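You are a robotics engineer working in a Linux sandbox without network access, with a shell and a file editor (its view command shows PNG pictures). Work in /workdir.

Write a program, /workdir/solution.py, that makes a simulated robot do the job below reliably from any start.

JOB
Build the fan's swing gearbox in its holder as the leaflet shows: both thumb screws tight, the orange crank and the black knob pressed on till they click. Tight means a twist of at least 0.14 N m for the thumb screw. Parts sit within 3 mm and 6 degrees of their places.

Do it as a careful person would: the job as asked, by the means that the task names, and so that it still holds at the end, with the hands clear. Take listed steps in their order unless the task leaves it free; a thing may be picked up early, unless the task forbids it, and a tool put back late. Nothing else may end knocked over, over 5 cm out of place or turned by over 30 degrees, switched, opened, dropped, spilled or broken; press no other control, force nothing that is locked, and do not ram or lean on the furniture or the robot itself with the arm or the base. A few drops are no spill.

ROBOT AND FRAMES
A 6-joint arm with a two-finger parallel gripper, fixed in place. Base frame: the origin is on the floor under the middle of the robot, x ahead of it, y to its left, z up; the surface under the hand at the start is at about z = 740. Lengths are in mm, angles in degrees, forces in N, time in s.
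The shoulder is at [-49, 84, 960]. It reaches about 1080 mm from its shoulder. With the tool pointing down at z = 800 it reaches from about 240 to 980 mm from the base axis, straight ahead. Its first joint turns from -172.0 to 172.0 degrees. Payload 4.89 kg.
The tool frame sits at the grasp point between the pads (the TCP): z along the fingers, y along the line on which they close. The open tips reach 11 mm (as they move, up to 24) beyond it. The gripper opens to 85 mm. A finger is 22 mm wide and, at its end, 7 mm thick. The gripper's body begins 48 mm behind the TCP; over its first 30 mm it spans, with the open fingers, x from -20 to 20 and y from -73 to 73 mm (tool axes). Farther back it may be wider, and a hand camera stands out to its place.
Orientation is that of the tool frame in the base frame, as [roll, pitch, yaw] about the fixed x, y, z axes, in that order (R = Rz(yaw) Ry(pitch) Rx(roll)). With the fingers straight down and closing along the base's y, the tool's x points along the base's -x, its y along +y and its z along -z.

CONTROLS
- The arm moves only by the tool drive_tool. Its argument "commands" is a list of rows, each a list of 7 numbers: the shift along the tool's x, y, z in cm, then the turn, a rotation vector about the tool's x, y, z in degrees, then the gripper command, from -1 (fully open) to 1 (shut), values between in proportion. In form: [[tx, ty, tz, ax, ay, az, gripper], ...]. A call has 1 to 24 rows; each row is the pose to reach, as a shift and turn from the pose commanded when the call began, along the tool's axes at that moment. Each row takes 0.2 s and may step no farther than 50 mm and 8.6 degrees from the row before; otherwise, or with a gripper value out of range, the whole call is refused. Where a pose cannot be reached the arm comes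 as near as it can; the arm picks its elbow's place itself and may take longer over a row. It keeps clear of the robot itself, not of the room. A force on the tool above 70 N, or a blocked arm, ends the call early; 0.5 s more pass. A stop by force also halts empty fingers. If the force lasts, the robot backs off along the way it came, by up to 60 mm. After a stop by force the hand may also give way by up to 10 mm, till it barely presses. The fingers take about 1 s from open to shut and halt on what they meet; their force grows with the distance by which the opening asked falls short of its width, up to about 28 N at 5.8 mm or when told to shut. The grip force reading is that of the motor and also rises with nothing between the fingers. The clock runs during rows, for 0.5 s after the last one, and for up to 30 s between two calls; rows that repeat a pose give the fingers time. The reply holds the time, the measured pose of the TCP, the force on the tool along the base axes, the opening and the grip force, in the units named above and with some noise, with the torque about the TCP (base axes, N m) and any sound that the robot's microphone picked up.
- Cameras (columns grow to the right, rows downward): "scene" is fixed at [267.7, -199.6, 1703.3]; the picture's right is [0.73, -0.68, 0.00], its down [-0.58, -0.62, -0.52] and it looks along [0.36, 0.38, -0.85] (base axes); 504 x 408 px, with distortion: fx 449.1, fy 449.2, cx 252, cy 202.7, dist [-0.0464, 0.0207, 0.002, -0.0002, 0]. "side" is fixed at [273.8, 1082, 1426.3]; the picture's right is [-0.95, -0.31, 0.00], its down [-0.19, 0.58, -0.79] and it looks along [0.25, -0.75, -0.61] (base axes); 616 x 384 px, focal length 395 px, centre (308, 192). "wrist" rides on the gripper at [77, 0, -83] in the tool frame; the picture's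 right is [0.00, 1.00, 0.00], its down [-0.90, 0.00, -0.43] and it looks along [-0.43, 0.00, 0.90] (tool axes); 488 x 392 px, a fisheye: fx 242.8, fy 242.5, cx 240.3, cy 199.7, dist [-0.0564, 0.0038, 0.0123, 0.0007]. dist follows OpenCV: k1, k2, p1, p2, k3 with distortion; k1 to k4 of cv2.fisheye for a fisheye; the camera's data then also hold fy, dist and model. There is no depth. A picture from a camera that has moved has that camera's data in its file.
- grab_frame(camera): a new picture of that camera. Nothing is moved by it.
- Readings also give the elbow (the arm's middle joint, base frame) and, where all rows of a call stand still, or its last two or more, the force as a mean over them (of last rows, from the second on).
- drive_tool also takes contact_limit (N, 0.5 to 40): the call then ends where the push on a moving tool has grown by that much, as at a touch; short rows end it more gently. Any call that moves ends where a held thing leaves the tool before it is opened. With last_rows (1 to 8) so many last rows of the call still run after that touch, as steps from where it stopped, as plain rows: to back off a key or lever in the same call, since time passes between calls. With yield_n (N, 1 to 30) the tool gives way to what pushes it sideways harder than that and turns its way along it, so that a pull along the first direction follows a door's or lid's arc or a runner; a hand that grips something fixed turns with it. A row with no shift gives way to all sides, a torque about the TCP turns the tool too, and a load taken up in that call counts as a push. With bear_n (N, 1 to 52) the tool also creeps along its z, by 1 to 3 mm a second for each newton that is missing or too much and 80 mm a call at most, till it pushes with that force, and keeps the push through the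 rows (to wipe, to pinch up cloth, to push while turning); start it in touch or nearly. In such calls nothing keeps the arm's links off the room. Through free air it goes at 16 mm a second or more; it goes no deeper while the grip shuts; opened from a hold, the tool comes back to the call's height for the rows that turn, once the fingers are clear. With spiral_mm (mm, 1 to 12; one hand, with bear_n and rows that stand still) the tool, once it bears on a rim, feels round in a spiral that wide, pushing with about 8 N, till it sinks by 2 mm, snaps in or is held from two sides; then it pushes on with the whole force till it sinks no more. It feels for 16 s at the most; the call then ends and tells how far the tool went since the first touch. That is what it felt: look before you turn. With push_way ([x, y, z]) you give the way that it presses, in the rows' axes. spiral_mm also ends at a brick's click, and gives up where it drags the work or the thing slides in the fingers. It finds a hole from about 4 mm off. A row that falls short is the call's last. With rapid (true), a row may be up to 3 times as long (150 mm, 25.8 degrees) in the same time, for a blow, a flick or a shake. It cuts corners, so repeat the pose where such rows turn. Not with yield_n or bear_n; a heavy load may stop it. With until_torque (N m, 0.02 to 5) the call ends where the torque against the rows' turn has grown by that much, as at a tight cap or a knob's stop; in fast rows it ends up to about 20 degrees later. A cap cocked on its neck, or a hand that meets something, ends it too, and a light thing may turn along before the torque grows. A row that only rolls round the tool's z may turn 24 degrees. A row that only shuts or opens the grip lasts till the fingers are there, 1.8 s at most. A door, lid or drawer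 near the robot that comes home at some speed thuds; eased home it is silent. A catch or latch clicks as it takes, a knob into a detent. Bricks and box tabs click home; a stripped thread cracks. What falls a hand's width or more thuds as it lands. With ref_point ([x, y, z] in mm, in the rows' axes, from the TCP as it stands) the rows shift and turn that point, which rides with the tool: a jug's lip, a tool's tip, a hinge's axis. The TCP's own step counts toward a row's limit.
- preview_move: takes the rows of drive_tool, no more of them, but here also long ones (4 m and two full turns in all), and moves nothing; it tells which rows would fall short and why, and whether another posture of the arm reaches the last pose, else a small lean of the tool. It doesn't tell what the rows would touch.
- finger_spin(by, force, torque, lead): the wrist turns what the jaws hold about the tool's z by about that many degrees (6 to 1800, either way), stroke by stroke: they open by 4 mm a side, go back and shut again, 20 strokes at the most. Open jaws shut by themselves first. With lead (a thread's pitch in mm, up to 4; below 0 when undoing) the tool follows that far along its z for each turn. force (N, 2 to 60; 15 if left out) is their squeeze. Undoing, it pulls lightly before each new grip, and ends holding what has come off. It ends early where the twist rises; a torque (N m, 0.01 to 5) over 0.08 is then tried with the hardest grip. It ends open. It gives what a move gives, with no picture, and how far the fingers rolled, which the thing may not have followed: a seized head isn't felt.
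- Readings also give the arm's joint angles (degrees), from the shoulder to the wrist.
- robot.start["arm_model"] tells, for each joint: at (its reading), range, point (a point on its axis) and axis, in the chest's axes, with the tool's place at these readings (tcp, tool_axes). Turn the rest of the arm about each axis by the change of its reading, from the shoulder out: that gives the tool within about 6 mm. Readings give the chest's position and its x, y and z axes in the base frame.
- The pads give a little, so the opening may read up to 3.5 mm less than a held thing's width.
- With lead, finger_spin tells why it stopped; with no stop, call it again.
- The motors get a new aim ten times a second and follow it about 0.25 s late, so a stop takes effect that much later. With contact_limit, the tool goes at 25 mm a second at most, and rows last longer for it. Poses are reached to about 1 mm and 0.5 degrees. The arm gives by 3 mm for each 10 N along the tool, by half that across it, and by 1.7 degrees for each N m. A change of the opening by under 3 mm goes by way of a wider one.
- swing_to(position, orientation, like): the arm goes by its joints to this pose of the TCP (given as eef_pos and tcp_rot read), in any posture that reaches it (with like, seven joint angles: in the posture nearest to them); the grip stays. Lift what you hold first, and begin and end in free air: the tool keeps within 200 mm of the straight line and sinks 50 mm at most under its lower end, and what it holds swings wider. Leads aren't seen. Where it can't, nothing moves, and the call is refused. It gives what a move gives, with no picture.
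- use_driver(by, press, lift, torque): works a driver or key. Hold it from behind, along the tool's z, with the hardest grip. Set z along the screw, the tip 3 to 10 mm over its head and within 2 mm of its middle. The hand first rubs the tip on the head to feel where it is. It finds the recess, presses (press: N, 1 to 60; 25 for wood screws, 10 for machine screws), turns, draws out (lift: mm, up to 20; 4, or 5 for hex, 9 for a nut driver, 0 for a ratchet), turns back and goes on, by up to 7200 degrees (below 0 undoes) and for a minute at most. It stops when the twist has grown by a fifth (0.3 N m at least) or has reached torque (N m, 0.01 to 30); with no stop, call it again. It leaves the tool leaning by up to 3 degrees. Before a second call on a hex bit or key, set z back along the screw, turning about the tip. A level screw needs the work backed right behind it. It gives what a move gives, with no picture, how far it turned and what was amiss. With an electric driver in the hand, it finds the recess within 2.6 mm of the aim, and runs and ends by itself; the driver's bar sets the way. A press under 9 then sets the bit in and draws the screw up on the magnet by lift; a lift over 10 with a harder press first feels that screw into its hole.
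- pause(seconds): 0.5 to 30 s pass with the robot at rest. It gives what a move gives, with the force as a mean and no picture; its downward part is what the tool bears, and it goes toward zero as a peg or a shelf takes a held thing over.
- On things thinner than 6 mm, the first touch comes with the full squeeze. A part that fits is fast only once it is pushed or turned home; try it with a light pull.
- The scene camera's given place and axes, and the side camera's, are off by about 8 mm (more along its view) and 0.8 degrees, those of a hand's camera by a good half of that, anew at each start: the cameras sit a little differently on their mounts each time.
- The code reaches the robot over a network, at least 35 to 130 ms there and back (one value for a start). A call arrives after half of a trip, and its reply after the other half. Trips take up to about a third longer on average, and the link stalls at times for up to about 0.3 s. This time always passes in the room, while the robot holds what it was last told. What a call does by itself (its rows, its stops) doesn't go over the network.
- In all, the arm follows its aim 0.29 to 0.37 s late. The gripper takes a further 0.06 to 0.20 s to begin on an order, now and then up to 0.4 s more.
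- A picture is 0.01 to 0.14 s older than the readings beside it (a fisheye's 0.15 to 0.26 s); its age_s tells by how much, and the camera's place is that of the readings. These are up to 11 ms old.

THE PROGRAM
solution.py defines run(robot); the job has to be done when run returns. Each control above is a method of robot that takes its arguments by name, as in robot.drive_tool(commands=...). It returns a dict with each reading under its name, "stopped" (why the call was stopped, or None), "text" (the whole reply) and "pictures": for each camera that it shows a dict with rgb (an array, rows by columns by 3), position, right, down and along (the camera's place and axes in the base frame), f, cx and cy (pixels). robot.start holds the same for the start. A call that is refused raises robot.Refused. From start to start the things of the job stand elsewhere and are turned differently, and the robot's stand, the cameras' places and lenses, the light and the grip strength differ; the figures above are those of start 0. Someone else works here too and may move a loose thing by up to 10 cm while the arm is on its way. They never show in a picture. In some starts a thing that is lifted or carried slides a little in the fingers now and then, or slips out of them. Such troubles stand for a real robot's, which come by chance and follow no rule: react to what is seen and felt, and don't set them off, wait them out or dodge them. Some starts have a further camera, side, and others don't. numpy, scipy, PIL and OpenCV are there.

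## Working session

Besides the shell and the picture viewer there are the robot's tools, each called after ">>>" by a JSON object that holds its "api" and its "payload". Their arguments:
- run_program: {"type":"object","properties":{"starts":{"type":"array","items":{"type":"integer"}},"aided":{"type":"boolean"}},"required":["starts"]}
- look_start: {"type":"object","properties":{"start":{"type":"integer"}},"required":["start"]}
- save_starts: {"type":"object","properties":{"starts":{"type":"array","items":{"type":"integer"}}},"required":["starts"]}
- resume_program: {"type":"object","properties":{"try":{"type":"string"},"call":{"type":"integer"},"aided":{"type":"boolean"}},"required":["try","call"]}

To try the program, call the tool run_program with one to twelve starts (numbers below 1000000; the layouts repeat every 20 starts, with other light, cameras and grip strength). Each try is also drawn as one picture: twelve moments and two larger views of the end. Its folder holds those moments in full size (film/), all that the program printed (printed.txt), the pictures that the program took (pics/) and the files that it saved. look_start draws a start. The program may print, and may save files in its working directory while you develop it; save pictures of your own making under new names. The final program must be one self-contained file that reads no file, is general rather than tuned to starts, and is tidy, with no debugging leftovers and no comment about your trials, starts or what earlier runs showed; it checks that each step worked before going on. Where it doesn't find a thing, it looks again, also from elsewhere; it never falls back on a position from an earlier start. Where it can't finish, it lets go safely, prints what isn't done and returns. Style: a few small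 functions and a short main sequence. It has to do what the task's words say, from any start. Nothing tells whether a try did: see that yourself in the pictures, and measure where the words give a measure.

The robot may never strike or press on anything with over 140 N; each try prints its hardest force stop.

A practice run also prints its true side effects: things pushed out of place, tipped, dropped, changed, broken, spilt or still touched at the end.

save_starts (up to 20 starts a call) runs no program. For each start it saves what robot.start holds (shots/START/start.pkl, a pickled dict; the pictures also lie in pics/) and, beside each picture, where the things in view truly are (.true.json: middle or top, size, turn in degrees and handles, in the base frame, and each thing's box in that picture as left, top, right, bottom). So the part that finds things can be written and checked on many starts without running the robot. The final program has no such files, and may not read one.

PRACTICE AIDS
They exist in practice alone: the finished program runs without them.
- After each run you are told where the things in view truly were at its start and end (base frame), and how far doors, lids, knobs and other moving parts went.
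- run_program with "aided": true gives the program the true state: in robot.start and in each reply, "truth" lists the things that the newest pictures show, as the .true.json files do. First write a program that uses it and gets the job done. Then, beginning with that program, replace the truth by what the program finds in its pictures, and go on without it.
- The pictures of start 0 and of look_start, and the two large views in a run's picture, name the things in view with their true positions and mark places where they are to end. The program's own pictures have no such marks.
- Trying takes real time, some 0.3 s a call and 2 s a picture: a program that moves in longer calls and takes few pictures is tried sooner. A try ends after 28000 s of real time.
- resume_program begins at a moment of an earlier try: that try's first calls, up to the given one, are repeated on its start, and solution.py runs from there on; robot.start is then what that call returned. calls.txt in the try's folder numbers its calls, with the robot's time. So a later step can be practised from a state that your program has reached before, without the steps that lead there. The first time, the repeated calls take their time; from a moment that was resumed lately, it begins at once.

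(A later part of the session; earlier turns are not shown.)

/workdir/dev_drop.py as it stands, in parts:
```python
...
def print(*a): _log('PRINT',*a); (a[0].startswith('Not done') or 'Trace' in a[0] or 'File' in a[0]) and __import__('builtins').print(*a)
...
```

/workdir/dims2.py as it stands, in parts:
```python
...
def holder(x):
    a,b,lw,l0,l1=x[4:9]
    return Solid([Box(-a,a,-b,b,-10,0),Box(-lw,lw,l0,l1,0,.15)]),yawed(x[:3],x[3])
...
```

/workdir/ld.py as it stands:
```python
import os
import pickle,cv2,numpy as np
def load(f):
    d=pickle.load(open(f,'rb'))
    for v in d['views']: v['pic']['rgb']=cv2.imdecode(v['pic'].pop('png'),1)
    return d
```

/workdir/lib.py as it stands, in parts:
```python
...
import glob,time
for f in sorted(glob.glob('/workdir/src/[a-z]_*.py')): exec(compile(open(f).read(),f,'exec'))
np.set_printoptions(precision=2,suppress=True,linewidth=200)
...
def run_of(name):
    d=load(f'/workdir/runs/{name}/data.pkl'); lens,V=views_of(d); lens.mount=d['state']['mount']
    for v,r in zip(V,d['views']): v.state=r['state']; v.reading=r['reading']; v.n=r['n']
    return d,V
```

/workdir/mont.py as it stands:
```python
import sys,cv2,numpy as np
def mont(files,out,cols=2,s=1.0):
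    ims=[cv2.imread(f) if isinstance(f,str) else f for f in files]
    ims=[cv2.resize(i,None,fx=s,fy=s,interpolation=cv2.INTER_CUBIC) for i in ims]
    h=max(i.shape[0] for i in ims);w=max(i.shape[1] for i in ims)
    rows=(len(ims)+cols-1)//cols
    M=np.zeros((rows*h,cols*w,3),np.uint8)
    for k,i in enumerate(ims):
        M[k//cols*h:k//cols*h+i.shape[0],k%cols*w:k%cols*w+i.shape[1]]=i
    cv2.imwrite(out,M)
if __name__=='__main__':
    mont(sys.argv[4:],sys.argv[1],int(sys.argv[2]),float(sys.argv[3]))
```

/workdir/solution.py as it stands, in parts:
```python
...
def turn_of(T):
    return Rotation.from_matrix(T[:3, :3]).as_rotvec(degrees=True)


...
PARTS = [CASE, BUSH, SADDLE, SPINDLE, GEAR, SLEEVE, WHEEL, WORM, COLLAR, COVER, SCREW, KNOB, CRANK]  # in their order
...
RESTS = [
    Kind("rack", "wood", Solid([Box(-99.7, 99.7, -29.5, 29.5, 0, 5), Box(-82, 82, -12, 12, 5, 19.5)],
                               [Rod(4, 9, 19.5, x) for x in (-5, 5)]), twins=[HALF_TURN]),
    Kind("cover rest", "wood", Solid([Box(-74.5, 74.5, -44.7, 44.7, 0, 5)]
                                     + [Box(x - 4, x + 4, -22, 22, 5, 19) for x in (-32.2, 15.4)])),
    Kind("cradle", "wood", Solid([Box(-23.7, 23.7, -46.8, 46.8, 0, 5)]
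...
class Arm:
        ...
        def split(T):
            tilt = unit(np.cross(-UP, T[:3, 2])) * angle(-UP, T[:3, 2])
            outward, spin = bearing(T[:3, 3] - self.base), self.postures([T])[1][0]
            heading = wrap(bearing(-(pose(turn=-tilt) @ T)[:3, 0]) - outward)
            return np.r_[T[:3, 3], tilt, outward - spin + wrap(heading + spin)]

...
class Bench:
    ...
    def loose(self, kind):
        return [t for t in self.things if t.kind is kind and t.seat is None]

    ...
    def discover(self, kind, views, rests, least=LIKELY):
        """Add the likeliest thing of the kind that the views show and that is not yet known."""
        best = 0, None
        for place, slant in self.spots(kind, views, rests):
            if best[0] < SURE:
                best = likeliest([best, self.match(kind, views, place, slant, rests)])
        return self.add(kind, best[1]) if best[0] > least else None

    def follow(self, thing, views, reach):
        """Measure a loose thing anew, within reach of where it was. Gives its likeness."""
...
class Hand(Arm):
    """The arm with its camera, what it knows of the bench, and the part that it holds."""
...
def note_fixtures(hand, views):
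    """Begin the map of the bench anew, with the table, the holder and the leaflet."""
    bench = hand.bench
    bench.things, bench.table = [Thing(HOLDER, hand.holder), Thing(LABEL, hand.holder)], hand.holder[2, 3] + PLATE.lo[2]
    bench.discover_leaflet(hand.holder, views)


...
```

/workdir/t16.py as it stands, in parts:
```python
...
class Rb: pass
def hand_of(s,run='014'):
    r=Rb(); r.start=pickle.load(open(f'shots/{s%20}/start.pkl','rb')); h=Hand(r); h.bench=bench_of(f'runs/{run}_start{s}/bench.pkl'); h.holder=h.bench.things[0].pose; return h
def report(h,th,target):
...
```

```bash
cd /workdir && export OMP_NUM_THREADS=1 OPENBLAS_NUM_THREADS=1 && sed -i "s#glob.glob('/workdir/src/\[a-z\]_\*.py')#glob.glob('/workdir/'+__import__('os').environ.get('SRC','src')+'/[a-z]_*.py')#" lib.py && cat > t32.py <<'E'
# same results from two versions of the source?
from t16 import *
d,V=run_of(sys.argv[1]); s=int(sys.argv[1].split('start')[1]); S=[v for v in V if v.tag==('survey',)]; wide=S[-14:-6]; st=V[len(S)].state
r=Rb(); r.start=pickle.load(open(f'shots/{s%20}/start.pkl','rb')); h=Hand(r); h.holder=st['holder']; b=h.bench; note_fixtures(h,wide)
for kind in RESTS + sorted(PARTS, key=lambda k: -np.prod(k.solid.hi - k.solid.lo)):
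    for _ in kind.seats or [None]: b.discover(kind, wide, kind.rests[:1])
for kind in PARTS:
    for _ in kind.seats[len(b.loose(kind)):]: b.discover(kind, wide, kind.leanings)
for t in b.things: print(t.kind.name,t.middle,turn_of(t.pose), t.kind in PARTS and round(b.follow(t,wide,5),4))
for k in PARTS:
    for seat in k.seats:
        if not b.loose(k): continue
        th=b.loose(k)[0]; print(report(h,th,h.holder@seat).rsplit(' t',1)[0]); th.pose=h.holder@seat; th.seat=seat
E
(SRC=src_024 python t32.py 024_start69 > /tmp/o1.txt 2>&1 &  python t32.py 024_start69 > /tmp/o2.txt 2>&1; wait); wc -l /tmp/o1.txt; diff /tmp/o1.txt /tmp/o2.txt && echo same; tail -3 /tmp/o2.txt; tail -25 solution.py; grep -nE "open\(|pickle|truth|import " solution.py
```

```text
38 /tmp/o1.txt
same
thumb screw     w21.5 tip[ 0. -0. 19.] lean 0/0 head 105 final True tilt 0 drop 0.0 room 11.4 cost 0.0
pull knob       w18.5 tip[0.  0.  8.6] lean 0/0 head 105 final True tilt 0 drop 0.0 room 8.5 cost 0.2
swing crank     w25.3 tip[ 0. -0.  1.] lean 0/0 head -0 final True tilt 0 drop 0.0 room 7.5 cost 0.7
            persist(f"fit the {kind.name}", 12, install, hand, kind, seat)
        for screw in hand.bench.seated(kind) if kind is SCREW else []:
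            persist("tighten a thumb screw", 2, tighten, hand, screw, shifted(screw.seat, -THREAD * UP))


def withdraw(hand):
    """Put down what is still held, and lift the hand clear."""
    if hand.held:
        set_down(hand)
    hand.travel(hand.feasible(shifted(hand.aim, 100 * UP)))
    return True


def run(robot):
    hand = Hand(robot)
    try:
        persist("find the holder and the parts", 2, survey, hand)
        assemble(hand)
    except Trouble as trouble:
        missing = [kind.name for kind in PARTS if len(hand.bench.seated(kind)) < len(kind.seats)]
        print(f"Not done: {trouble}. Parts still to be fitted: {', '.join(missing) or 'none'}.")
    try:
        persist("take the hand away", 3, withdraw, hand)
    except Trouble as trouble:
        print(f"Not done: {trouble}.")
8:import functools
9:import itertools
11:import cv2
12:import numpy as np
13:from scipy import ndimage, optimize
14:from scipy.spatial.transform import Rotation
```

>>> {"api": "run_program", "payload": {"starts": [200,201,202,203,204,205,206,207,208,209], "aided": false}}

```text
start 200: the program ran to its end; ended at 1058 s after 467 calls; force stops 0; side effects: none; picture: runs/025_start200/film.png
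truly, at the start (base frame, mm): gear case middle [441.0, 519.0, 759.0], turned 128.0 degrees; brass bush middle [723.0, 156.0, 746.0], turned -82.0 degrees; brass bush middle [361.0, 199.0, 746.0], turned -68.0 degrees; worm saddle middle [612.0, 528.0, 750.0], turned -69.0 degrees; worm saddle middle [587.0, 616.0, 750.0], turned -35.0 degrees; large gear middle [498.0, 225.0, 767.0], turned 86.0 degrees; clutch spindle middle [700.0, 30.0, 780.0], turned -90.0 degrees; worm wheel middle [834.0, 76.0, 743.0], turned 34.0 degrees; clutch collar middle [610.0, 377.0, 743.0], turned -71.0 degrees; gear sleeve middle [772.0, -116.0, 747.0], turned 51.0 degrees; worm shaft middle [660.0, 591.0, 756.0], turned -90.0 degrees; gearbox cover middle [547.0, 687.0, 746.0], turned -168.0 degrees; thumb screw middle [466.0, 47.0, 755.0], turned 175.0 degrees; thumb screw middle [625.0, -7.0, 755.0], turned -27.0 degrees; pull knob middle [470.0, 329.0, 751.0], turned -22.0 degrees; swing crank middle [492.0, 158.0, 749.0], turned 53.0 degrees
truly, at the end (base frame, mm): gear case middle [613.0, 250.0, 769.0], turned -89.0 degrees; brass bush middle [610.0, 260.0, 760.0], turned -76.0 degrees; brass bush middle [610.0, 234.0, 760.0], turned -24.0 degrees; worm saddle middle [583.0, 280.0, 778.0], turned -90.0 degrees; worm saddle middle [636.0, 281.0, 778.0], turned 91.0 degrees; large gear middle [610.0, 234.0, 783.0], turned 83.0 degrees; clutch spindle middle [610.0, 260.0, 787.0], turned -80.0 degrees; worm wheel middle [610.0, 260.0, 776.0], turned 38.0 degrees; clutch collar middle [610.0, 260.0, 783.0], turned -29.0 degrees; gear sleeve middle [610.0, 235.0, 779.0], turned 16.0 degrees; worm shaft middle [609.0, 280.0, 776.0], turned -90.0 degrees; gearbox cover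 middle [610.0, 250.0, 794.0], turned -89.0 degrees; thumb screw middle [609.0, 301.0, 794.0], turned 136.0 degrees; thumb screw middle [611.0, 199.0, 794.0], turned -64.0 degrees; pull knob middle [610.0, 260.0, 819.0], turned -16.0 degrees; swing crank middle [610.0, 234.0, 809.0], turned -90.0 degrees

start 201: the program ran to its end; ended at 1006 s after 462 calls; force stops 0; side effects: none; picture: runs/025_start201/film.png
truly, at the start (base frame, mm): gear case middle [24.0, 570.0, 759.0], turned -66.0 degrees; brass bush middle [367.0, 787.0, 746.0], turned -17.0 degrees; brass bush middle [6.0, 887.0, 746.0], turned -71.0 degrees; worm saddle middle [282.0, 903.0, 750.0], turned 105.0 degrees; worm saddle middle [128.0, 747.0, 750.0], turned -56.0 degrees; large gear middle [380.0, 421.0, 767.0], turned 64.0 degrees; clutch spindle middle [474.0, 587.0, 780.0], turned -45.0 degrees; worm wheel middle [233.0, 560.0, 743.0], turned -66.0 degrees; clutch collar middle [426.0, 380.0, 743.0], turned 64.0 degrees; gear sleeve middle [462.0, 471.0, 747.0], turned -55.0 degrees; worm shaft middle [49.0, 955.0, 756.0], turned -45.0 degrees; gearbox cover middle [213.0, 859.0, 756.0], turned 143.0 degrees; thumb screw middle [348.0, 656.0, 755.0], turned 104.0 degrees; thumb screw middle [342.0, 491.0, 755.0], turned -23.0 degrees; pull knob middle [370.0, 735.0, 751.0], turned -70.0 degrees; swing crank middle [262.0, 388.0, 749.0], turned -89.0 degrees
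truly, at the end (base frame, mm): gear case middle [257.0, 681.0, 769.0], turned -45.0 degrees; brass bush middle [267.0, 668.0, 760.0], turned 28.0 degrees; brass bush middle [248.0, 686.0, 760.0], turned -74.0 degrees; worm saddle middle [214.0, 682.0, 778.0], turned 135.0 degrees; worm saddle middle [251.0, 719.0, 778.0], turned -45.0 degrees; large gear middle [267.0, 668.0, 783.0], turned 75.0 degrees; clutch spindle middle [248.0, 686.0, 787.0], turned -42.0 degrees; worm wheel middle [247.0, 686.0, 776.0], turned -38.0 degrees; clutch collar middle [248.0, 686.0, 783.0], turned 22.0 degrees; gear sleeve middle [267.0, 668.0, 779.0], turned 11.0 degrees; worm shaft middle [232.0, 700.0, 776.0], turned -45.0 degrees; gearbox cover middle [255.0, 680.0, 794.0], turned -45.0 degrees; thumb screw middle [291.0, 643.0, 794.0], turned 54.0 degrees; thumb screw middle [218.0, 715.0, 794.0], turned -59.0 degrees; pull knob middle [248.0, 687.0, 819.0], turned -67.0 degrees; swing crank middle [267.0, 668.0, 809.0], turned -46.0 degrees

start 202: the program ran to its end; ended at 1005 s after 469 calls; force stops 0; side effects: none; picture: runs/025_start202/film.png
truly, at the start (base frame, mm): gear case middle [-19.0, 670.0, 759.0], turned -10.0 degrees; brass bush middle [190.0, 779.0, 746.0], turned -74.0 degrees; brass bush middle [151.0, 648.0, 746.0], turned -29.0 degrees; worm saddle middle [229.0, 451.0, 750.0], turned 111.0 degrees; worm saddle middle [197.0, 474.0, 750.0], turned 94.0 degrees; large gear middle [336.0, 465.0, 767.0], turned -138.0 degrees; clutch spindle middle [545.0, 516.0, 780.0], turned -45.0 degrees; worm wheel middle [443.0, 435.0, 743.0], turned -160.0 degrees; clutch collar middle [507.0, 630.0, 743.0], turned 173.0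 degrees; gear sleeve middle [686.0, 430.0, 747.0], turned 122.0 degrees; worm shaft middle [120.0, 884.0, 756.0], turned -45.0 degrees; gearbox cover middle [212.0, 809.0, 755.0], turned 154.0 degrees; thumb screw middle [345.0, 384.0, 755.0], turned 171.0 degrees; thumb screw middle [441.0, 511.0, 755.0], turned -53.0 degrees; pull knob middle [560.0, 412.0, 751.0], turned -20.0 degrees; swing crank middle [443.0, 359.0, 749.0], turned 120.0 degrees
truly, at the end (base frame, mm): gear case middle [328.0, 610.0, 769.0], turned -45.0 degrees; brass bush middle [337.0, 597.0, 760.0], turned -3.0 degrees; brass bush middle [318.0, 616.0, 760.0], turned -21.0 degrees; worm saddle middle [285.0, 611.0, 778.0], turned 135.0 degrees; worm saddle middle [323.0, 648.0, 778.0], turned 135.0 degrees; large gear middle [337.0, 597.0, 783.0], turned -137.0 degrees; clutch spindle middle [318.0, 615.0, 787.0], turned -35.0 degrees; worm wheel middle [318.0, 616.0, 776.0], turned 148.0 degrees; clutch collar middle [318.0, 615.0, 783.0], turned -125.0 degrees; gear sleeve middle [338.0, 597.0, 779.0], turned 81.0 degrees; worm shaft middle [303.0, 630.0, 776.0], turned -45.0 degrees; gearbox cover middle [326.0, 609.0, 794.0], turned -45.0 degrees; thumb screw middle [290.0, 644.0, 794.0], turned 128.0 degrees; thumb screw middle [362.0, 572.0, 794.0], turned -83.0 degrees; pull knob middle [318.0, 616.0, 819.0], turned -16.0 degrees; swing crank middle [338.0, 597.0, 809.0], turned -46.0 degrees

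start 203: the program ran to its end; ended at 1017 s after 476 calls; force stops 0; side effects: none; picture: runs/025_start203/film.png
truly, at the start (base frame, mm): gear case middle [195.0, 564.0, 759.0], turned -111.0 degrees; brass bush middle [253.0, 633.0, 746.0], turned -112.0 degrees; brass bush middle [174.0, 791.0, 746.0], turned 99.0 degrees; worm saddle middle [113.0, 815.0, 750.0], turned 25.0 degrees; worm saddle middle [88.0, 772.0, 750.0], turned -114.0 degrees; large gear middle [323.0, 707.0, 777.0], turned 56.0 degrees; clutch spindle middle [580.0, 551.0, 780.0], turned -45.0 degrees; worm wheel middle [450.0, 734.0, 743.0], turned -19.0 degrees; clutch collar middle [284.0, 716.0, 743.0], turned -144.0 degrees; gear sleeve middle [389.0, 516.0, 747.0], turned -23.0 degrees; worm shaft middle [155.0, 920.0, 756.0], turned -45.0 degrees; gearbox cover middle [385.0, 781.0, 746.0], turned -134.0 degrees; thumb screw middle [473.0, 549.0, 755.0], turned -171.0 degrees; thumb screw middle [527.0, 671.0, 755.0], turned 168.0 degrees; pull knob middle [450.0, 462.0, 751.0], turned 87.0 degrees; swing crank middle [383.0, 445.0, 749.0], turned 97.0 degrees
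truly, at the end (base frame, mm): gear case middle [363.0, 645.0, 769.0], turned -45.0 degrees; brass bush middle [373.0, 632.0, 760.0], turned -85.0 degrees; brass bush middle [354.0, 651.0, 760.0], turned 99.0 degrees; worm saddle middle [358.0, 684.0, 778.0], turned 135.0 degrees; worm saddle middle [320.0, 646.0, 778.0], turned -45.0 degrees; large gear middle [373.0, 632.0, 783.0], turned 68.0 degrees; clutch spindle middle [354.0, 651.0, 787.0], turned -41.0 degrees; worm wheel middle [354.0, 651.0, 776.0], turned 20.0 degrees; clutch collar middle [354.0, 651.0, 783.0], turned -144.0 degrees; gear sleeve middle [373.0, 632.0, 779.0], turned -23.0 degrees; worm shaft middle [339.0, 665.0, 776.0], turned -45.0 degrees; gearbox cover middle [361.0, 644.0, 794.0], turned -45.0 degrees; thumb screw middle [397.0, 607.0, 794.0], turned 154.0 degrees; thumb screw middle [325.0, 680.0, 794.0], turned 130.0 degrees; pull knob middle [354.0, 651.0, 819.0], turned 89.0 degrees; swing crank middle [373.0, 632.0, 809.0], turned -45.0 degrees

start 204: the program ran to its end; ended at 1089 s after 481 calls; force stops 0; side effects: none; picture: runs/025_start204/film.png
truly, at the start (base frame, mm): gear case middle [242.0, 718.0, 759.0], turned -160.0 degrees; brass bush middle [88.0, 893.0, 746.0], turned 171.0 degrees; brass bush middle [158.0, 891.0, 746.0], turned 138.0 degrees; worm saddle middle [387.0, 559.0, 750.0], turned 115.0 degrees; worm saddle middle [184.0, 797.0, 750.0], turned -100.0 degrees; large gear middle [604.0, 472.0, 767.0], turned 95.0 degrees; clutch spindle middle [651.0, 622.0, 780.0], turned -45.0 degrees; worm wheel middle [578.0, 797.0, 743.0], turned 52.0 degrees; clutch collar middle [817.0, 632.0, 743.0], turned 12.0 degrees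; gear sleeve middle [574.0, 402.0, 747.0], turned 85.0 degrees; worm shaft middle [226.0, 990.0, 756.0], turned -45.0 degrees; gearbox cover middle [362.0, 819.0, 752.0], turned 99.0 degrees; thumb screw middle [455.0, 624.0, 755.0], turned 23.0 degrees; thumb screw middle [591.0, 642.0, 760.0], turned -145.0 degrees; pull knob middle [551.0, 603.0, 751.0], turned -150.0 degrees; swing crank middle [557.0, 545.0, 749.0], turned -81.0 degrees
truly, at the end (base frame, mm): gear case middle [433.0, 716.0, 769.0], turned -44.0 degrees; brass bush middle [443.0, 703.0, 760.0], turned 159.0 degrees; worm saddle middle [391.0, 717.0, 778.0], turned 136.0 degrees; worm saddle middle [428.0, 754.0, 778.0], turned -44.0 degrees; large gear middle [443.0, 703.0, 783.0], turned 72.0 degrees; clutch spindle middle [424.0, 722.0, 787.0], turned -50.0 degrees; worm wheel middle [424.0, 722.0, 776.0], turned 73.0 degrees; clutch collar middle [424.0, 722.0, 783.0], turned -43.0 degrees; gear sleeve middle [444.0, 703.0, 779.0], turned 44.0 degrees; worm shaft middle [410.0, 736.0, 776.0], turned -45.0 degrees; gearbox cover middle [432.0, 715.0, 794.0], turned -44.0 degrees; thumb screw middle [468.0, 679.0, 794.0], turned -21.0 degrees; thumb screw middle [395.0, 750.0, 794.0], turned 165.0 degrees; pull knob middle [424.0, 722.0, 819.0], turned -155.0 degrees; swing crank middle [443.0, 703.0, 809.0], turned -43.0 degrees; leaflet middle [605.0, 1012.0, 873.0], turned -51.0 degrees
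Trying to fit the worm shaft: the fingers didn't close on it.

start 205: the program ran to its end; ended at 1421 s after 666 calls; force stops 0; side effects: none; picture: runs/025_start205/film.png
truly, at the start (base frame, mm): gear case middle [171.0, 556.0, 759.0], turned 42.0 degrees; brass bush middle [499.0, 547.0, 746.0], turned -82.0 degrees; brass bush middle [431.0, 573.0, 746.0], turned -32.0 degrees; worm saddle middle [249.0, 608.0, 750.0], turned 4.0 degrees; worm saddle middle [95.0, 863.0, 750.0], turned 96.0 degrees; large gear middle [204.0, 664.0, 767.0], turned -122.0 degrees; clutch spindle middle [580.0, 551.0, 780.0], turned -45.0 degrees; worm wheel middle [446.0, 532.0, 743.0], turned 52.0 degrees; clutch collar middle [722.0, 496.0, 743.0], turned -97.0 degrees; gear sleeve middle [512.0, 364.0, 747.0], turned -91.0 degrees; worm shaft middle [155.0, 920.0, 756.0], turned -45.0 degrees; gearbox cover middle [1.0, 599.0, 746.0], turned -40.0 degrees; thumb screw middle [671.0, 538.0, 755.0], turned 59.0 degrees; thumb screw middle [333.0, 391.0, 755.0], turned 87.0 degrees; pull knob middle [390.0, 800.0, 751.0], turned 108.0 degrees; swing crank middle [436.0, 753.0, 749.0], turned -146.0 degrees
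truly, at the end (base frame, mm): gear case middle [363.0, 646.0, 769.0], turned -45.0 degrees; brass bush middle [372.0, 632.0, 760.0], turned -117.0 degrees; brass bush middle [354.0, 651.0, 760.0], turned -42.0 degrees; worm saddle middle [358.0, 684.0, 778.0], turned 135.0 degrees; worm saddle middle [320.0, 647.0, 778.0], turned 135.0 degrees; large gear middle [371.0, 630.0, 784.0], turned -92.0 degrees; clutch spindle middle [354.0, 651.0, 787.0], turned -42.0 degrees; worm wheel middle [354.0, 652.0, 776.0], turned 103.0 degrees; clutch collar middle [355.0, 651.0, 783.0], turned -131.0 degrees; gear sleeve middle [371.0, 630.0, 780.0], turned -126.0 degrees; worm shaft middle [340.0, 667.0, 776.0], turned -45.0 degrees; gearbox cover middle [360.0, 643.0, 794.0], turned -55.0 degrees; thumb screw middle [325.0, 680.0, 794.0], turned 131.0 degrees; thumb screw middle [397.0, 608.0, 794.0], turned 94.0 degrees; pull knob middle [354.0, 651.0, 819.0], turned 109.0 degrees; swing crank middle [370.0, 629.0, 809.0], turned -44.0 degrees
Trying to fit the worm saddle: it slipped out of the fingers.
Trying to fit the swing crank: it doesn't go in.
Trying to fit the swing crank: it doesn't sit in its place.
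The swing crank is pressed down in its place, but no click was heard.

start 206: the program ran to its end; ended at 1006 s after 462 calls; force stops 0; side effects: none; picture: runs/025_start206/film.png
truly, at the start (base frame, mm): gear case middle [571.0, 423.0, 759.0], turned 5.0 degrees; brass bush middle [674.0, 353.0, 746.0], turned 147.0 degrees; brass bush middle [383.0, 376.0, 746.0], turned -124.0 degrees; worm saddle middle [388.0, 304.0, 750.0], turned -150.0 degrees; worm saddle middle [497.0, 586.0, 750.0], turned 72.0 degrees; large gear middle [774.0, 238.0, 767.0], turned 86.0 degrees; clutch spindle middle [700.0, 30.0, 780.0], turned -90.0 degrees; worm wheel middle [446.0, 175.0, 743.0], turned -25.0 degrees; clutch collar middle [512.0, -93.0, 743.0], turned 94.0 degrees; gear sleeve middle [581.0, -11.0, 747.0], turned 26.0 degrees; worm shaft middle [660.0, 591.0, 756.0], turned -90.0 degrees; gearbox cover middle [828.0, 599.0, 746.0], turned -91.0 degrees; thumb screw middle [786.0, 182.0, 755.0], turned 81.0 degrees; thumb screw middle [586.0, 101.0, 755.0], turned -108.0 degrees; pull knob middle [516.0, 335.0, 751.0], turned 62.0 degrees; swing crank middle [423.0, 97.0, 749.0], turned -53.0 degrees
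truly, at the end (base frame, mm): gear case middle [613.0, 250.0, 769.0], turned -90.0 degrees; brass bush middle [610.0, 260.0, 760.0], turned 143.0 degrees; brass bush middle [611.0, 233.0, 760.0], turned -120.0 degrees; worm saddle middle [637.0, 281.0, 778.0], turned -90.0 degrees; worm saddle middle [584.0, 281.0, 778.0], turned 90.0 degrees; large gear middle [611.0, 233.0, 783.0], turned 119.0 degrees; clutch spindle middle [611.0, 260.0, 787.0], turned -82.0 degrees; worm wheel middle [611.0, 260.0, 776.0], turned 18.0 degrees; clutch collar middle [610.0, 260.0, 783.0], turned 58.0 degrees; gear sleeve middle [611.0, 233.0, 779.0], turned -10.0 degrees; worm shaft middle [609.0, 280.0, 776.0], turned -90.0 degrees; gearbox cover middle [610.0, 250.0, 794.0], turned -90.0 degrees; thumb screw middle [610.0, 301.0, 794.0], turned 42.0 degrees; thumb screw middle [610.0, 199.0, 794.0], turned -144.0 degrees; pull knob middle [611.0, 260.0, 819.0], turned 60.0 degrees; swing crank middle [611.0, 233.0, 809.0], turned -91.0 degrees

start 207: the program ran to its end; ended at 997 s after 467 calls; force stops 0; side effects: none; picture: runs/025_start207/film.png
truly, at the start (base frame, mm): gear case middle [504.0, 543.0, 759.0], turned 160.0 degrees; brass bush middle [567.0, 147.0, 746.0], turned 36.0 degrees; brass bush middle [411.0, 249.0, 746.0], turned -86.0 degrees; worm saddle middle [586.0, 421.0, 750.0], turned 108.0 degrees; worm saddle middle [659.0, 744.0, 750.0], turned 16.0 degrees; large gear middle [556.0, -48.0, 767.0], turned -116.0 degrees; clutch spindle middle [700.0, 80.0, 780.0], turned -90.0 degrees; worm wheel middle [725.0, 395.0, 743.0], turned -95.0 degrees; clutch collar middle [624.0, 438.0, 743.0], turned 22.0 degrees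; gear sleeve middle [408.0, 155.0, 747.0], turned 7.0 degrees; worm shaft middle [660.0, 641.0, 756.0], turned -90.0 degrees; gearbox cover middle [724.0, 274.0, 746.0], turned -2.0 degrees; thumb screw middle [516.0, 205.0, 755.0], turned 3.0 degrees; thumb screw middle [484.0, 156.0, 755.0], turned 134.0 degrees; pull knob middle [524.0, 408.0, 751.0], turned 130.0 degrees; swing crank middle [608.0, 82.0, 749.0], turned 31.0 degrees
truly, at the end (base frame, mm): gear case middle [613.0, 300.0, 769.0], turned -90.0 degrees; brass bush middle [611.0, 283.0, 760.0], turned 65.0 degrees; brass bush middle [611.0, 310.0, 760.0], turned -83.0 degrees; worm saddle middle [637.0, 330.0, 778.0], turned 90.0 degrees; worm saddle middle [584.0, 331.0, 778.0], turned 90.0 degrees; large gear middle [611.0, 284.0, 783.0], turned -131.0 degrees; clutch spindle middle [611.0, 309.0, 787.0], turned -84.0 degrees; worm wheel middle [610.0, 310.0, 776.0], turned -111.0 degrees; clutch collar middle [610.0, 310.0, 783.0], turned 58.0 degrees; gear sleeve middle [610.0, 284.0, 779.0], turned 63.0 degrees; worm shaft middle [610.0, 330.0, 776.0], turned -91.0 degrees; gearbox cover middle [611.0, 300.0, 794.0], turned -89.0 degrees; thumb screw middle [610.0, 351.0, 794.0], turned -31.0 degrees; thumb screw middle [610.0, 249.0, 794.0], turned 88.0 degrees; pull knob middle [611.0, 310.0, 819.0], turned 133.0 degrees; swing crank middle [611.0, 284.0, 809.0], turned -90.0 degrees

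start 208: the program ran to its end; ended at 1059 s after 482 calls; force stops 0; side effects: none; picture: runs/025_start208/film.png
truly, at the start (base frame, mm): gear case middle [143.0, 591.0, 759.0], turned 9.0 degrees; brass bush middle [184.0, 687.0, 746.0], turned 116.0 degrees; brass bush middle [492.0, 513.0, 746.0], turned -166.0 degrees; worm saddle middle [128.0, 727.0, 750.0], turned -57.0 degrees; worm saddle middle [356.0, 865.0, 750.0], turned 106.0 degrees; large gear middle [506.0, 343.0, 767.0], turned -87.0 degrees; clutch spindle middle [580.0, 481.0, 780.0], turned -45.0 degrees; worm wheel middle [277.0, 295.0, 743.0], turned 32.0 degrees; clutch collar middle [242.0, 642.0, 743.0], turned 54.0 degrees; gear sleeve middle [298.0, 511.0, 747.0], turned -67.0 degrees; worm shaft middle [155.0, 849.0, 756.0], turned -45.0 degrees; gearbox cover middle [407.0, 662.0, 752.0], turned 93.0 degrees; thumb screw middle [570.0, 531.0, 760.0], turned 120.0 degrees; thumb screw middle [504.0, 442.0, 755.0], turned 22.0 degrees; pull knob middle [446.0, 750.0, 751.0], turned -50.0 degrees; swing crank middle [423.0, 406.0, 749.0], turned 110.0 degrees
truly, at the end (base frame, mm): gear case middle [363.0, 575.0, 769.0], turned -45.0 degrees; brass bush middle [353.0, 580.0, 760.0], turned 113.0 degrees; brass bush middle [372.0, 562.0, 760.0], turned -160.0 degrees; worm saddle middle [357.0, 613.0, 778.0], turned -45.0 degrees; worm saddle middle [320.0, 576.0, 778.0], turned 135.0 degrees; large gear middle [372.0, 562.0, 783.0], turned -111.0 degrees; clutch spindle middle [354.0, 580.0, 787.0], turned -37.0 degrees; worm wheel middle [353.0, 580.0, 776.0], turned -2.0 degrees; clutch collar middle [354.0, 580.0, 783.0], turned 92.0 degrees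; gear sleeve middle [372.0, 562.0, 779.0], turned -20.0 degrees; worm shaft middle [339.0, 595.0, 776.0], turned -45.0 degrees; gearbox cover middle [361.0, 574.0, 794.0], turned -45.0 degrees; thumb screw middle [397.0, 537.0, 794.0], turned 77.0 degrees; thumb screw middle [324.0, 609.0, 794.0], turned 1.0 degrees; pull knob middle [354.0, 580.0, 819.0], turned -45.0 degrees; swing crank middle [372.0, 562.0, 809.0], turned -44.0 degrees
Trying to fit the brass bush: the fingers didn't close on it.

start 209: the program ran to its end; ended at 1073 s after 467 calls; force stops 0; side effects: none; picture: runs/025_start209/film.png
truly, at the start (base frame, mm): gear case middle [607.0, 738.0, 759.0], turned 162.0 degrees; brass bush middle [871.0, 422.0, 746.0], turned 116.0 degrees; brass bush middle [625.0, 294.0, 746.0], turned 24.0 degrees; worm saddle middle [571.0, 515.0, 750.0], turned 169.0 degrees; worm saddle middle [896.0, 662.0, 750.0], turned -144.0 degrees; large gear middle [662.0, 71.0, 767.0], turned 31.0 degrees; clutch spindle middle [800.0, 130.0, 780.0], turned -90.0 degrees; worm wheel middle [821.0, 301.0, 743.0], turned -166.0 degrees; clutch collar middle [732.0, 188.0, 743.0], turned -117.0 degrees; gear sleeve middle [863.0, 119.0, 747.0], turned 100.0 degrees; worm shaft middle [760.0, 691.0, 756.0], turned -90.0 degrees; gearbox cover middle [534.0, 327.0, 746.0], turned -107.0 degrees; thumb screw middle [676.0, 202.0, 755.0], turned -132.0 degrees; thumb screw middle [879.0, 154.0, 755.0], turned 8.0 degrees; pull knob middle [607.0, 59.0, 751.0], turned 174.0 degrees; swing crank middle [500.0, 111.0, 749.0], turned 18.0 degrees
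truly, at the end (base frame, mm): gear case middle [713.0, 350.0, 769.0], turned -90.0 degrees; worm saddle middle [683.0, 381.0, 778.0], turned -90.0 degrees; worm saddle middle [736.0, 381.0, 778.0], turned -89.0 degrees; large gear middle [710.0, 334.0, 783.0], turned 32.0 degrees; clutch spindle middle [710.0, 360.0, 787.0], turned -86.0 degrees; worm wheel middle [710.0, 360.0, 776.0], turned -123.0 degrees; clutch collar middle [710.0, 360.0, 783.0], turned -55.0 degrees; worm shaft middle [710.0, 381.0, 776.0], turned -90.0 degrees; gearbox cover middle [710.0, 350.0, 794.0], turned -90.0 degrees; thumb screw middle [710.0, 299.0, 794.0], turned -179.0 degrees; thumb screw middle [710.0, 401.0, 794.0], turned -35.0 degrees; pull knob middle [710.0, 360.0, 819.0], turned 176.0 degrees; swing crank middle [710.0, 334.0, 809.0], turned -90.0 degrees; leaflet middle [1035.0, 417.0, 873.0], turned -85.0 degrees
```

View /workdir/runs/025_start205/film.png

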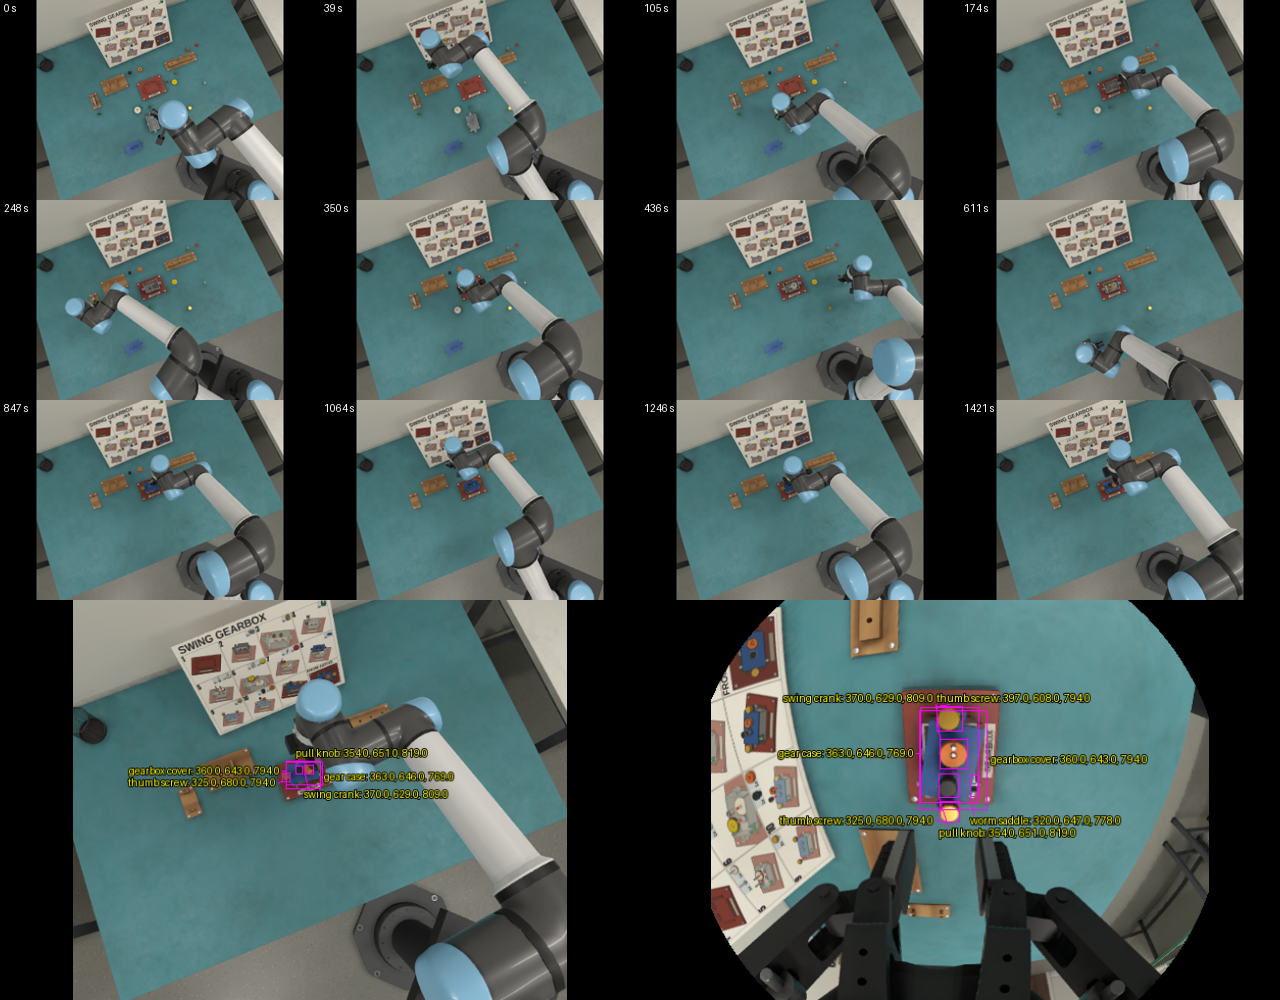

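```bash
cd /workdir && cp solution.py sol_025.py && cp -r src src_025 && ls runs/025_start205 runs/025_start205/film; ls runs/025_start205/pics | wc -l; ls runs/025_start205/pics | head -6; head -c 1200 runs/025_start205/calls.txt; cat runs/025_start205/pics/$(ls runs/025_start205/pics | grep json | sed -n 10p) | head -c 900; cat mont.py
```

```text
runs/025_start205:
calls.txt
film
film.png
pics
printed.txt
solution.py

runs/025_start205/film:
00_0s.png
01_39s.png
02_105s.png
03_174s.png
04_248s.png
05_350s.png
06_436s.png
07_611s.png
08_847s.png
09_1064s.png
10_1246s.png
11_1421s.png
322
000_scene.json
000_scene.png
000_side.json
000_side.png
000_wrist.json
000_wrist.png
1 3.1 s drive_tool
2 3.2 s grab_frame
3 4.7 s drive_tool
4 4.8 s grab_frame
5 7.7 s drive_tool
6 7.7 s grab_frame
7 11.0 s drive_tool
8 11.0 s grab_frame
9 14.0 s drive_tool
10 14.0 s grab_frame
11 19.7 s drive_tool
12 19.7 s grab_frame
13 22.9 s drive_tool
14 22.9 s grab_frame
15 26.0 s drive_tool
16 26.1 s grab_frame
17 29.2 s drive_tool
18 29.3 s grab_frame
19 32.4 s drive_tool
20 32.5 s grab_frame
21 35.6 s drive_tool
22 35.7 s grab_frame
23 38.8 s drive_tool
24 38.9 s grab_frame
25 41.8 s drive_tool
26 41.9 s grab_frame
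27 45.2 s drive_tool
28 45.3 s grab_frame
29 50.8 s drive_tool
30 51.7 s drive_tool
31 51.8 s grab_frame
32 55.9 s drive_tool
33 56.0 s grab_frame
34 61.1 s drive_tool
35 61.3 s grab_frame
36 66.5 s drive_tool
37 66.5 s grab_frame
38 70.5 s drive_tool
39 70.5 s grab_frame
40 105.4 s drive_tool
41 105.5 s grab_frame
42 108.0 s drive_tool
43 108.1 s grab_frame
44 129.9 s drive_tool
45 130.0 s grab_frame
46 133.2 s drive_tool
47 135.3 s drive_tool
48 137.5 s drive_tool
49 137.6 s grab_frame
50 142.6 s drive_tool
51 142.6 s grab_frame
52 145.4 s drive_tool
53 145.4 s grab_frame
54 146.9 s drive_tool
55 148.4 s drive_tool
56 150.5 s drive_tool
57 152.1 s drive_tool
{"position": [168.0, 600.7, 996.3], "right": [-0.6986, 0.7154, -0.0028], "down": [0.6455, 0.632, 0.4288], "along": [0.3085, 0.2978, -0.9034], "f": 242.8, "cx": 240.3, "cy": 199.7, "fy": 242.5, "dist": [-0.0564, 0.0038, 0.0123, 0.0007], "model": "fisheye", "age_s": 0.169}import sys,cv2,numpy as np
def mont(files,out,cols=2,s=1.0):
    ims=[cv2.imread(f) if isinstance(f,str) else f for f in files]
    ims=[cv2.resize(i,None,fx=s,fy=s,interpolation=cv2.INTER_CUBIC) for i in ims]
    h=max(i.shape[0] for i in ims);w=max(i.shape[1] for i in ims)
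    rows=(len(ims)+cols-1)//cols
    M=np.zeros((rows*h,cols*w,3),np.uint8)
    for k,i in enumerate(ims):
        M[k//cols*h:k//cols*h+i.shape[0],k%cols*w:k%cols*w+i.shape[1]]=i
    cv2.imwrite(out,M)
if __name__=='__main__':
    mont(sys.argv[4:],sys.argv[1],int(sys.argv[2]),float(sys.argv[3]))
```

```bash
cd /workdir && cat > show3.py <<'E'
# show3.py run x y z first last [maxdist] [half-size mm] [px]: crops of a run's own wrist pictures round a point
import sys,json,glob,cv2,numpy as np
from mont import mont
run=sys.argv[1]; P=np.array(sys.argv[2:5],float); a,b=map(int,sys.argv[5:7]); o=[float(x) for x in sys.argv[7:]]; md,hs,n=(o+[170,62,250][len(o):]); n=int(n); ims=[]
calls=[l.split() for l in open(f'runs/{run}/calls.txt') if 'grab' in l]
for f in sorted(glob.glob(f'runs/{run}/pics/*_wrist.json')):
    k=int(f.split('/')[-1][:3])
    if not a<=k<=b: continue
    j=json.load(open(f)); q=np.array([j['right'],j['down'],j['along']])@(P-j['position']); d=np.linalg.norm(q)
    if d>md or q[2]<.6*d: continue
    uv=cv2.fisheye.projectPoints(q.reshape(1,1,3),np.zeros(3),np.zeros(3),np.array([[j['f'],0,j['cx']],[0,j['fy'],j['cy']],[0,0,1]]),np.array(j['dist']))[0].ravel()
    s=n/(2*hs*j['f']/d); im=cv2.warpAffine(cv2.imread(f[:-4]+'png'),np.array([[s,0,n/2-s*uv[0]],[0,s,n/2-s*uv[1]]]),(n,n),flags=cv2.INTER_CUBIC)
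    cv2.putText(im,f'{k} c{calls[k-1][0]} {calls[k-1][1]}s' if k<=len(calls) else str(k),(2,12),0,.45,(255,255,255),1,cv2.LINE_AA); ims.append(im)
print(len(ims)); mont(ims,'v/a.png',max(1,1500//n))
E
ls runs/025_start205/pics | tail -3; python show3.py 025_start205 361 644 775 24 112 165
```

```text
681_wrist.png
720_wrist.json
720_wrist.png
12
```

View /workdir/v/a.png

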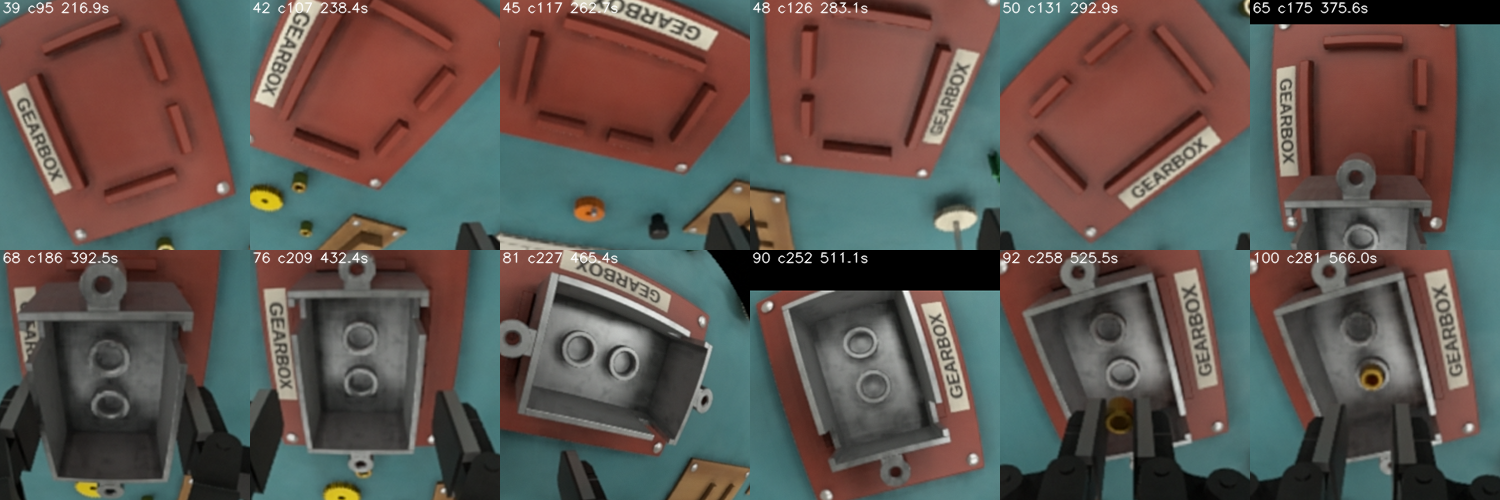

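```bash
cd /workdir && sed -i "s/^for f in sorted(glob.glob(f'runs\/{run}\/pics\/\*_wrist.json')):/for k,f in enumerate(sorted(glob.glob(f'runs\/{run}\/pics\/*_wrist.json'),key=lambda f:int(f.split('\/')[-1].split('_')[0]))):/; /k=int(f.split/d" show3.py && grep -c grab runs/025_start205/calls.txt; ls runs/025_start205/pics/*_wrist.json | wc -l; python show3.py 025_start205 361 644 780 38 125 135 55 214
```

```text
158
159
3
```

View /workdir/v/a.png

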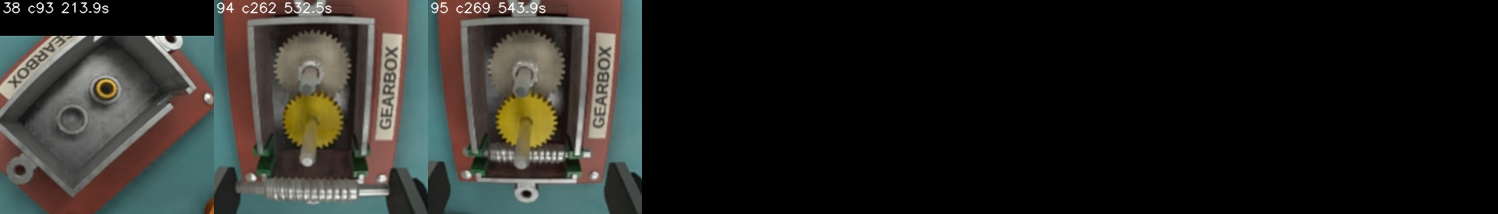

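```bash
cd /workdir && python show3.py 025_start205 361 644 780 66 132 185 58 214
```

```text
25
```

View /workdir/v/a.png

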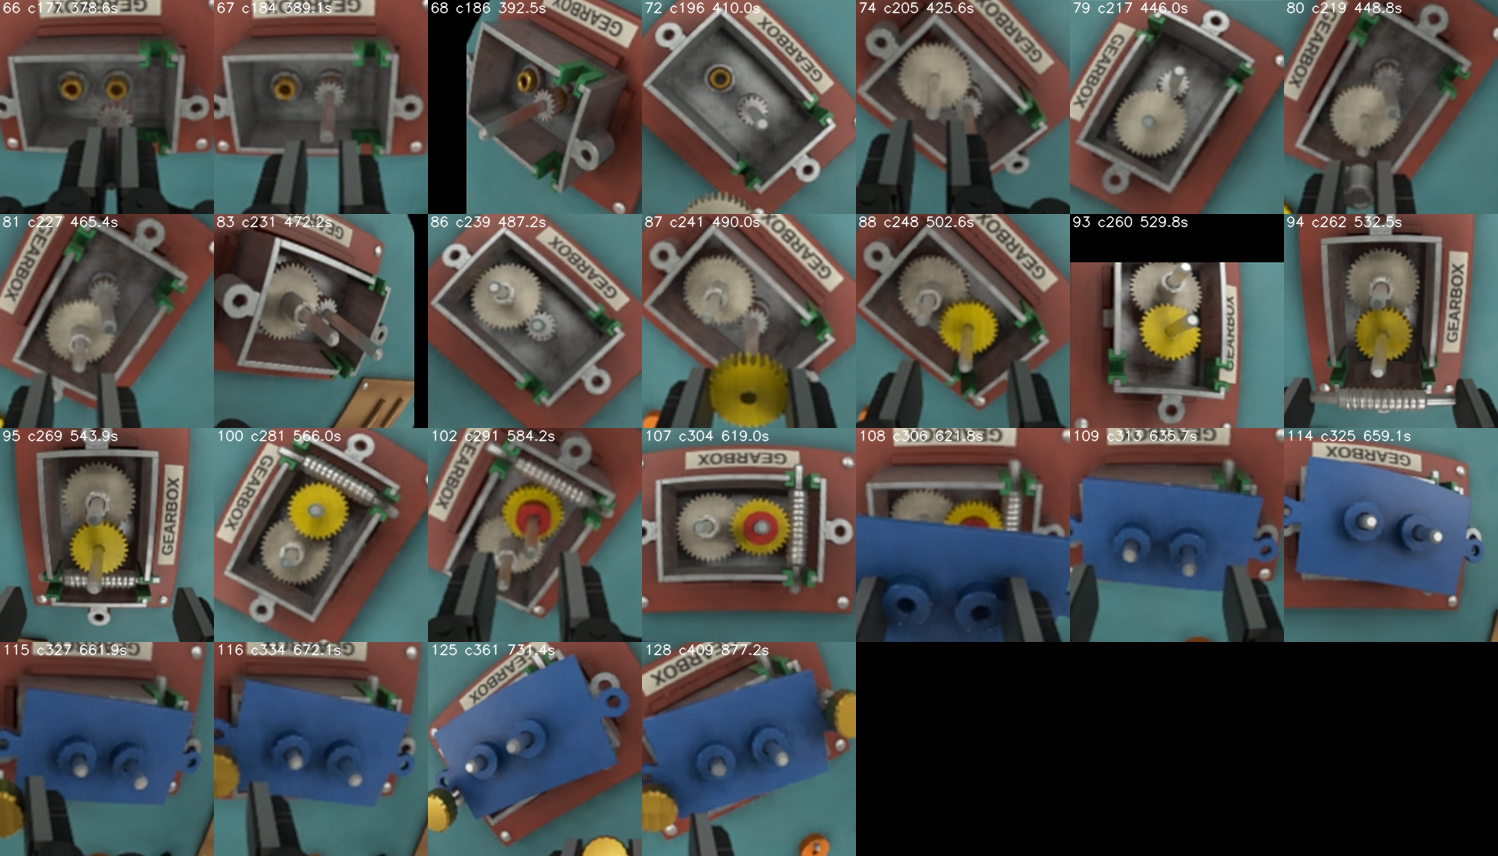

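```bash
cd /workdir && python - <<'E'
import glob
from mont import mont
F=sorted(glob.glob('runs/025_start205/pics/*_wrist.png'),key=lambda f:int(f.split('/')[-1].split('_')[0]))
mont([F[k] for k in (104,105,106,107,108,109)],'v/a.png',3,1.0)
E
sed -n 292,314p runs/025_start205/calls.txt | tr '\n' ';'; for f in runs/02[0-4]_start*/log.txt; do sed -n '/== gearbox cover/,/== thumb/p' $f | grep -E " take v" | sed -E 's/.*take v[0-9]+//' | cut -c1-120; done | awk '{print $2}' | sort | uniq -c
```

```text
292 589.6 s drive_tool;293 589.7 s grab_frame;294 592.2 s drive_tool;295 592.3 s grab_frame;296 606.2 s drive_tool;297 606.3 s grab_frame;298 608.7 s drive_tool;299 610.8 s drive_tool;300 612.4 s drive_tool;301 612.4 s grab_frame;302 618.0 s drive_tool;303 618.9 s drive_tool;304 619.0 s grab_frame;305 621.7 s drive_tool;306 621.8 s grab_frame;307 623.3 s drive_tool;308 624.8 s drive_tool;309 630.6 s drive_tool;310 632.1 s drive_tool;311 633.4 s drive_tool;312 635.6 s drive_tool;313 635.7 s grab_frame;314 639.5 s drive_tool;      7 17.6
     34 44
```

View /workdir/v/a.png

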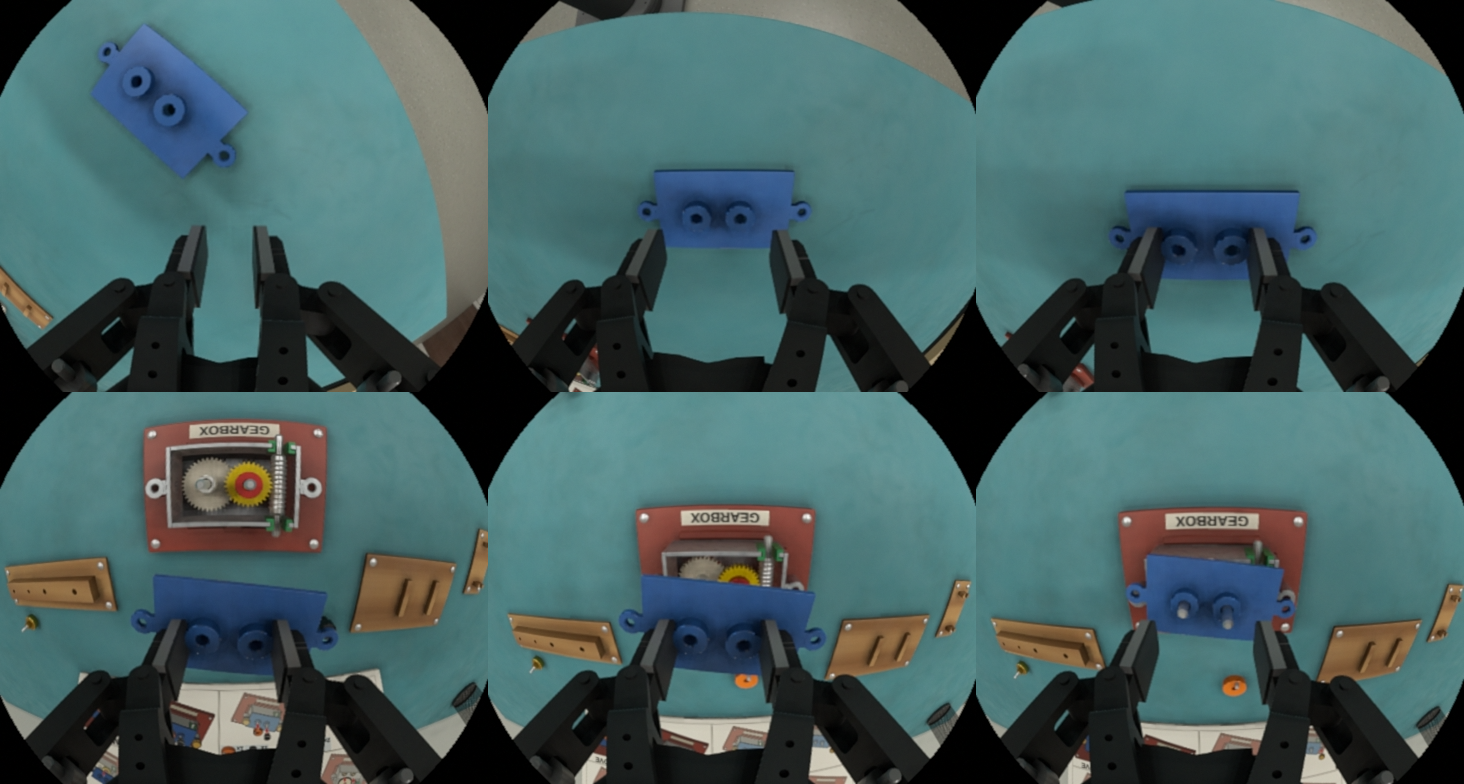

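>>> {"api": "save_starts", "payload": {"starts": [205]}}

```text
shots/205: start.pkl, pics/000_scene.true.json, pics/000_wrist.true.json, pics/000_side.true.json
```

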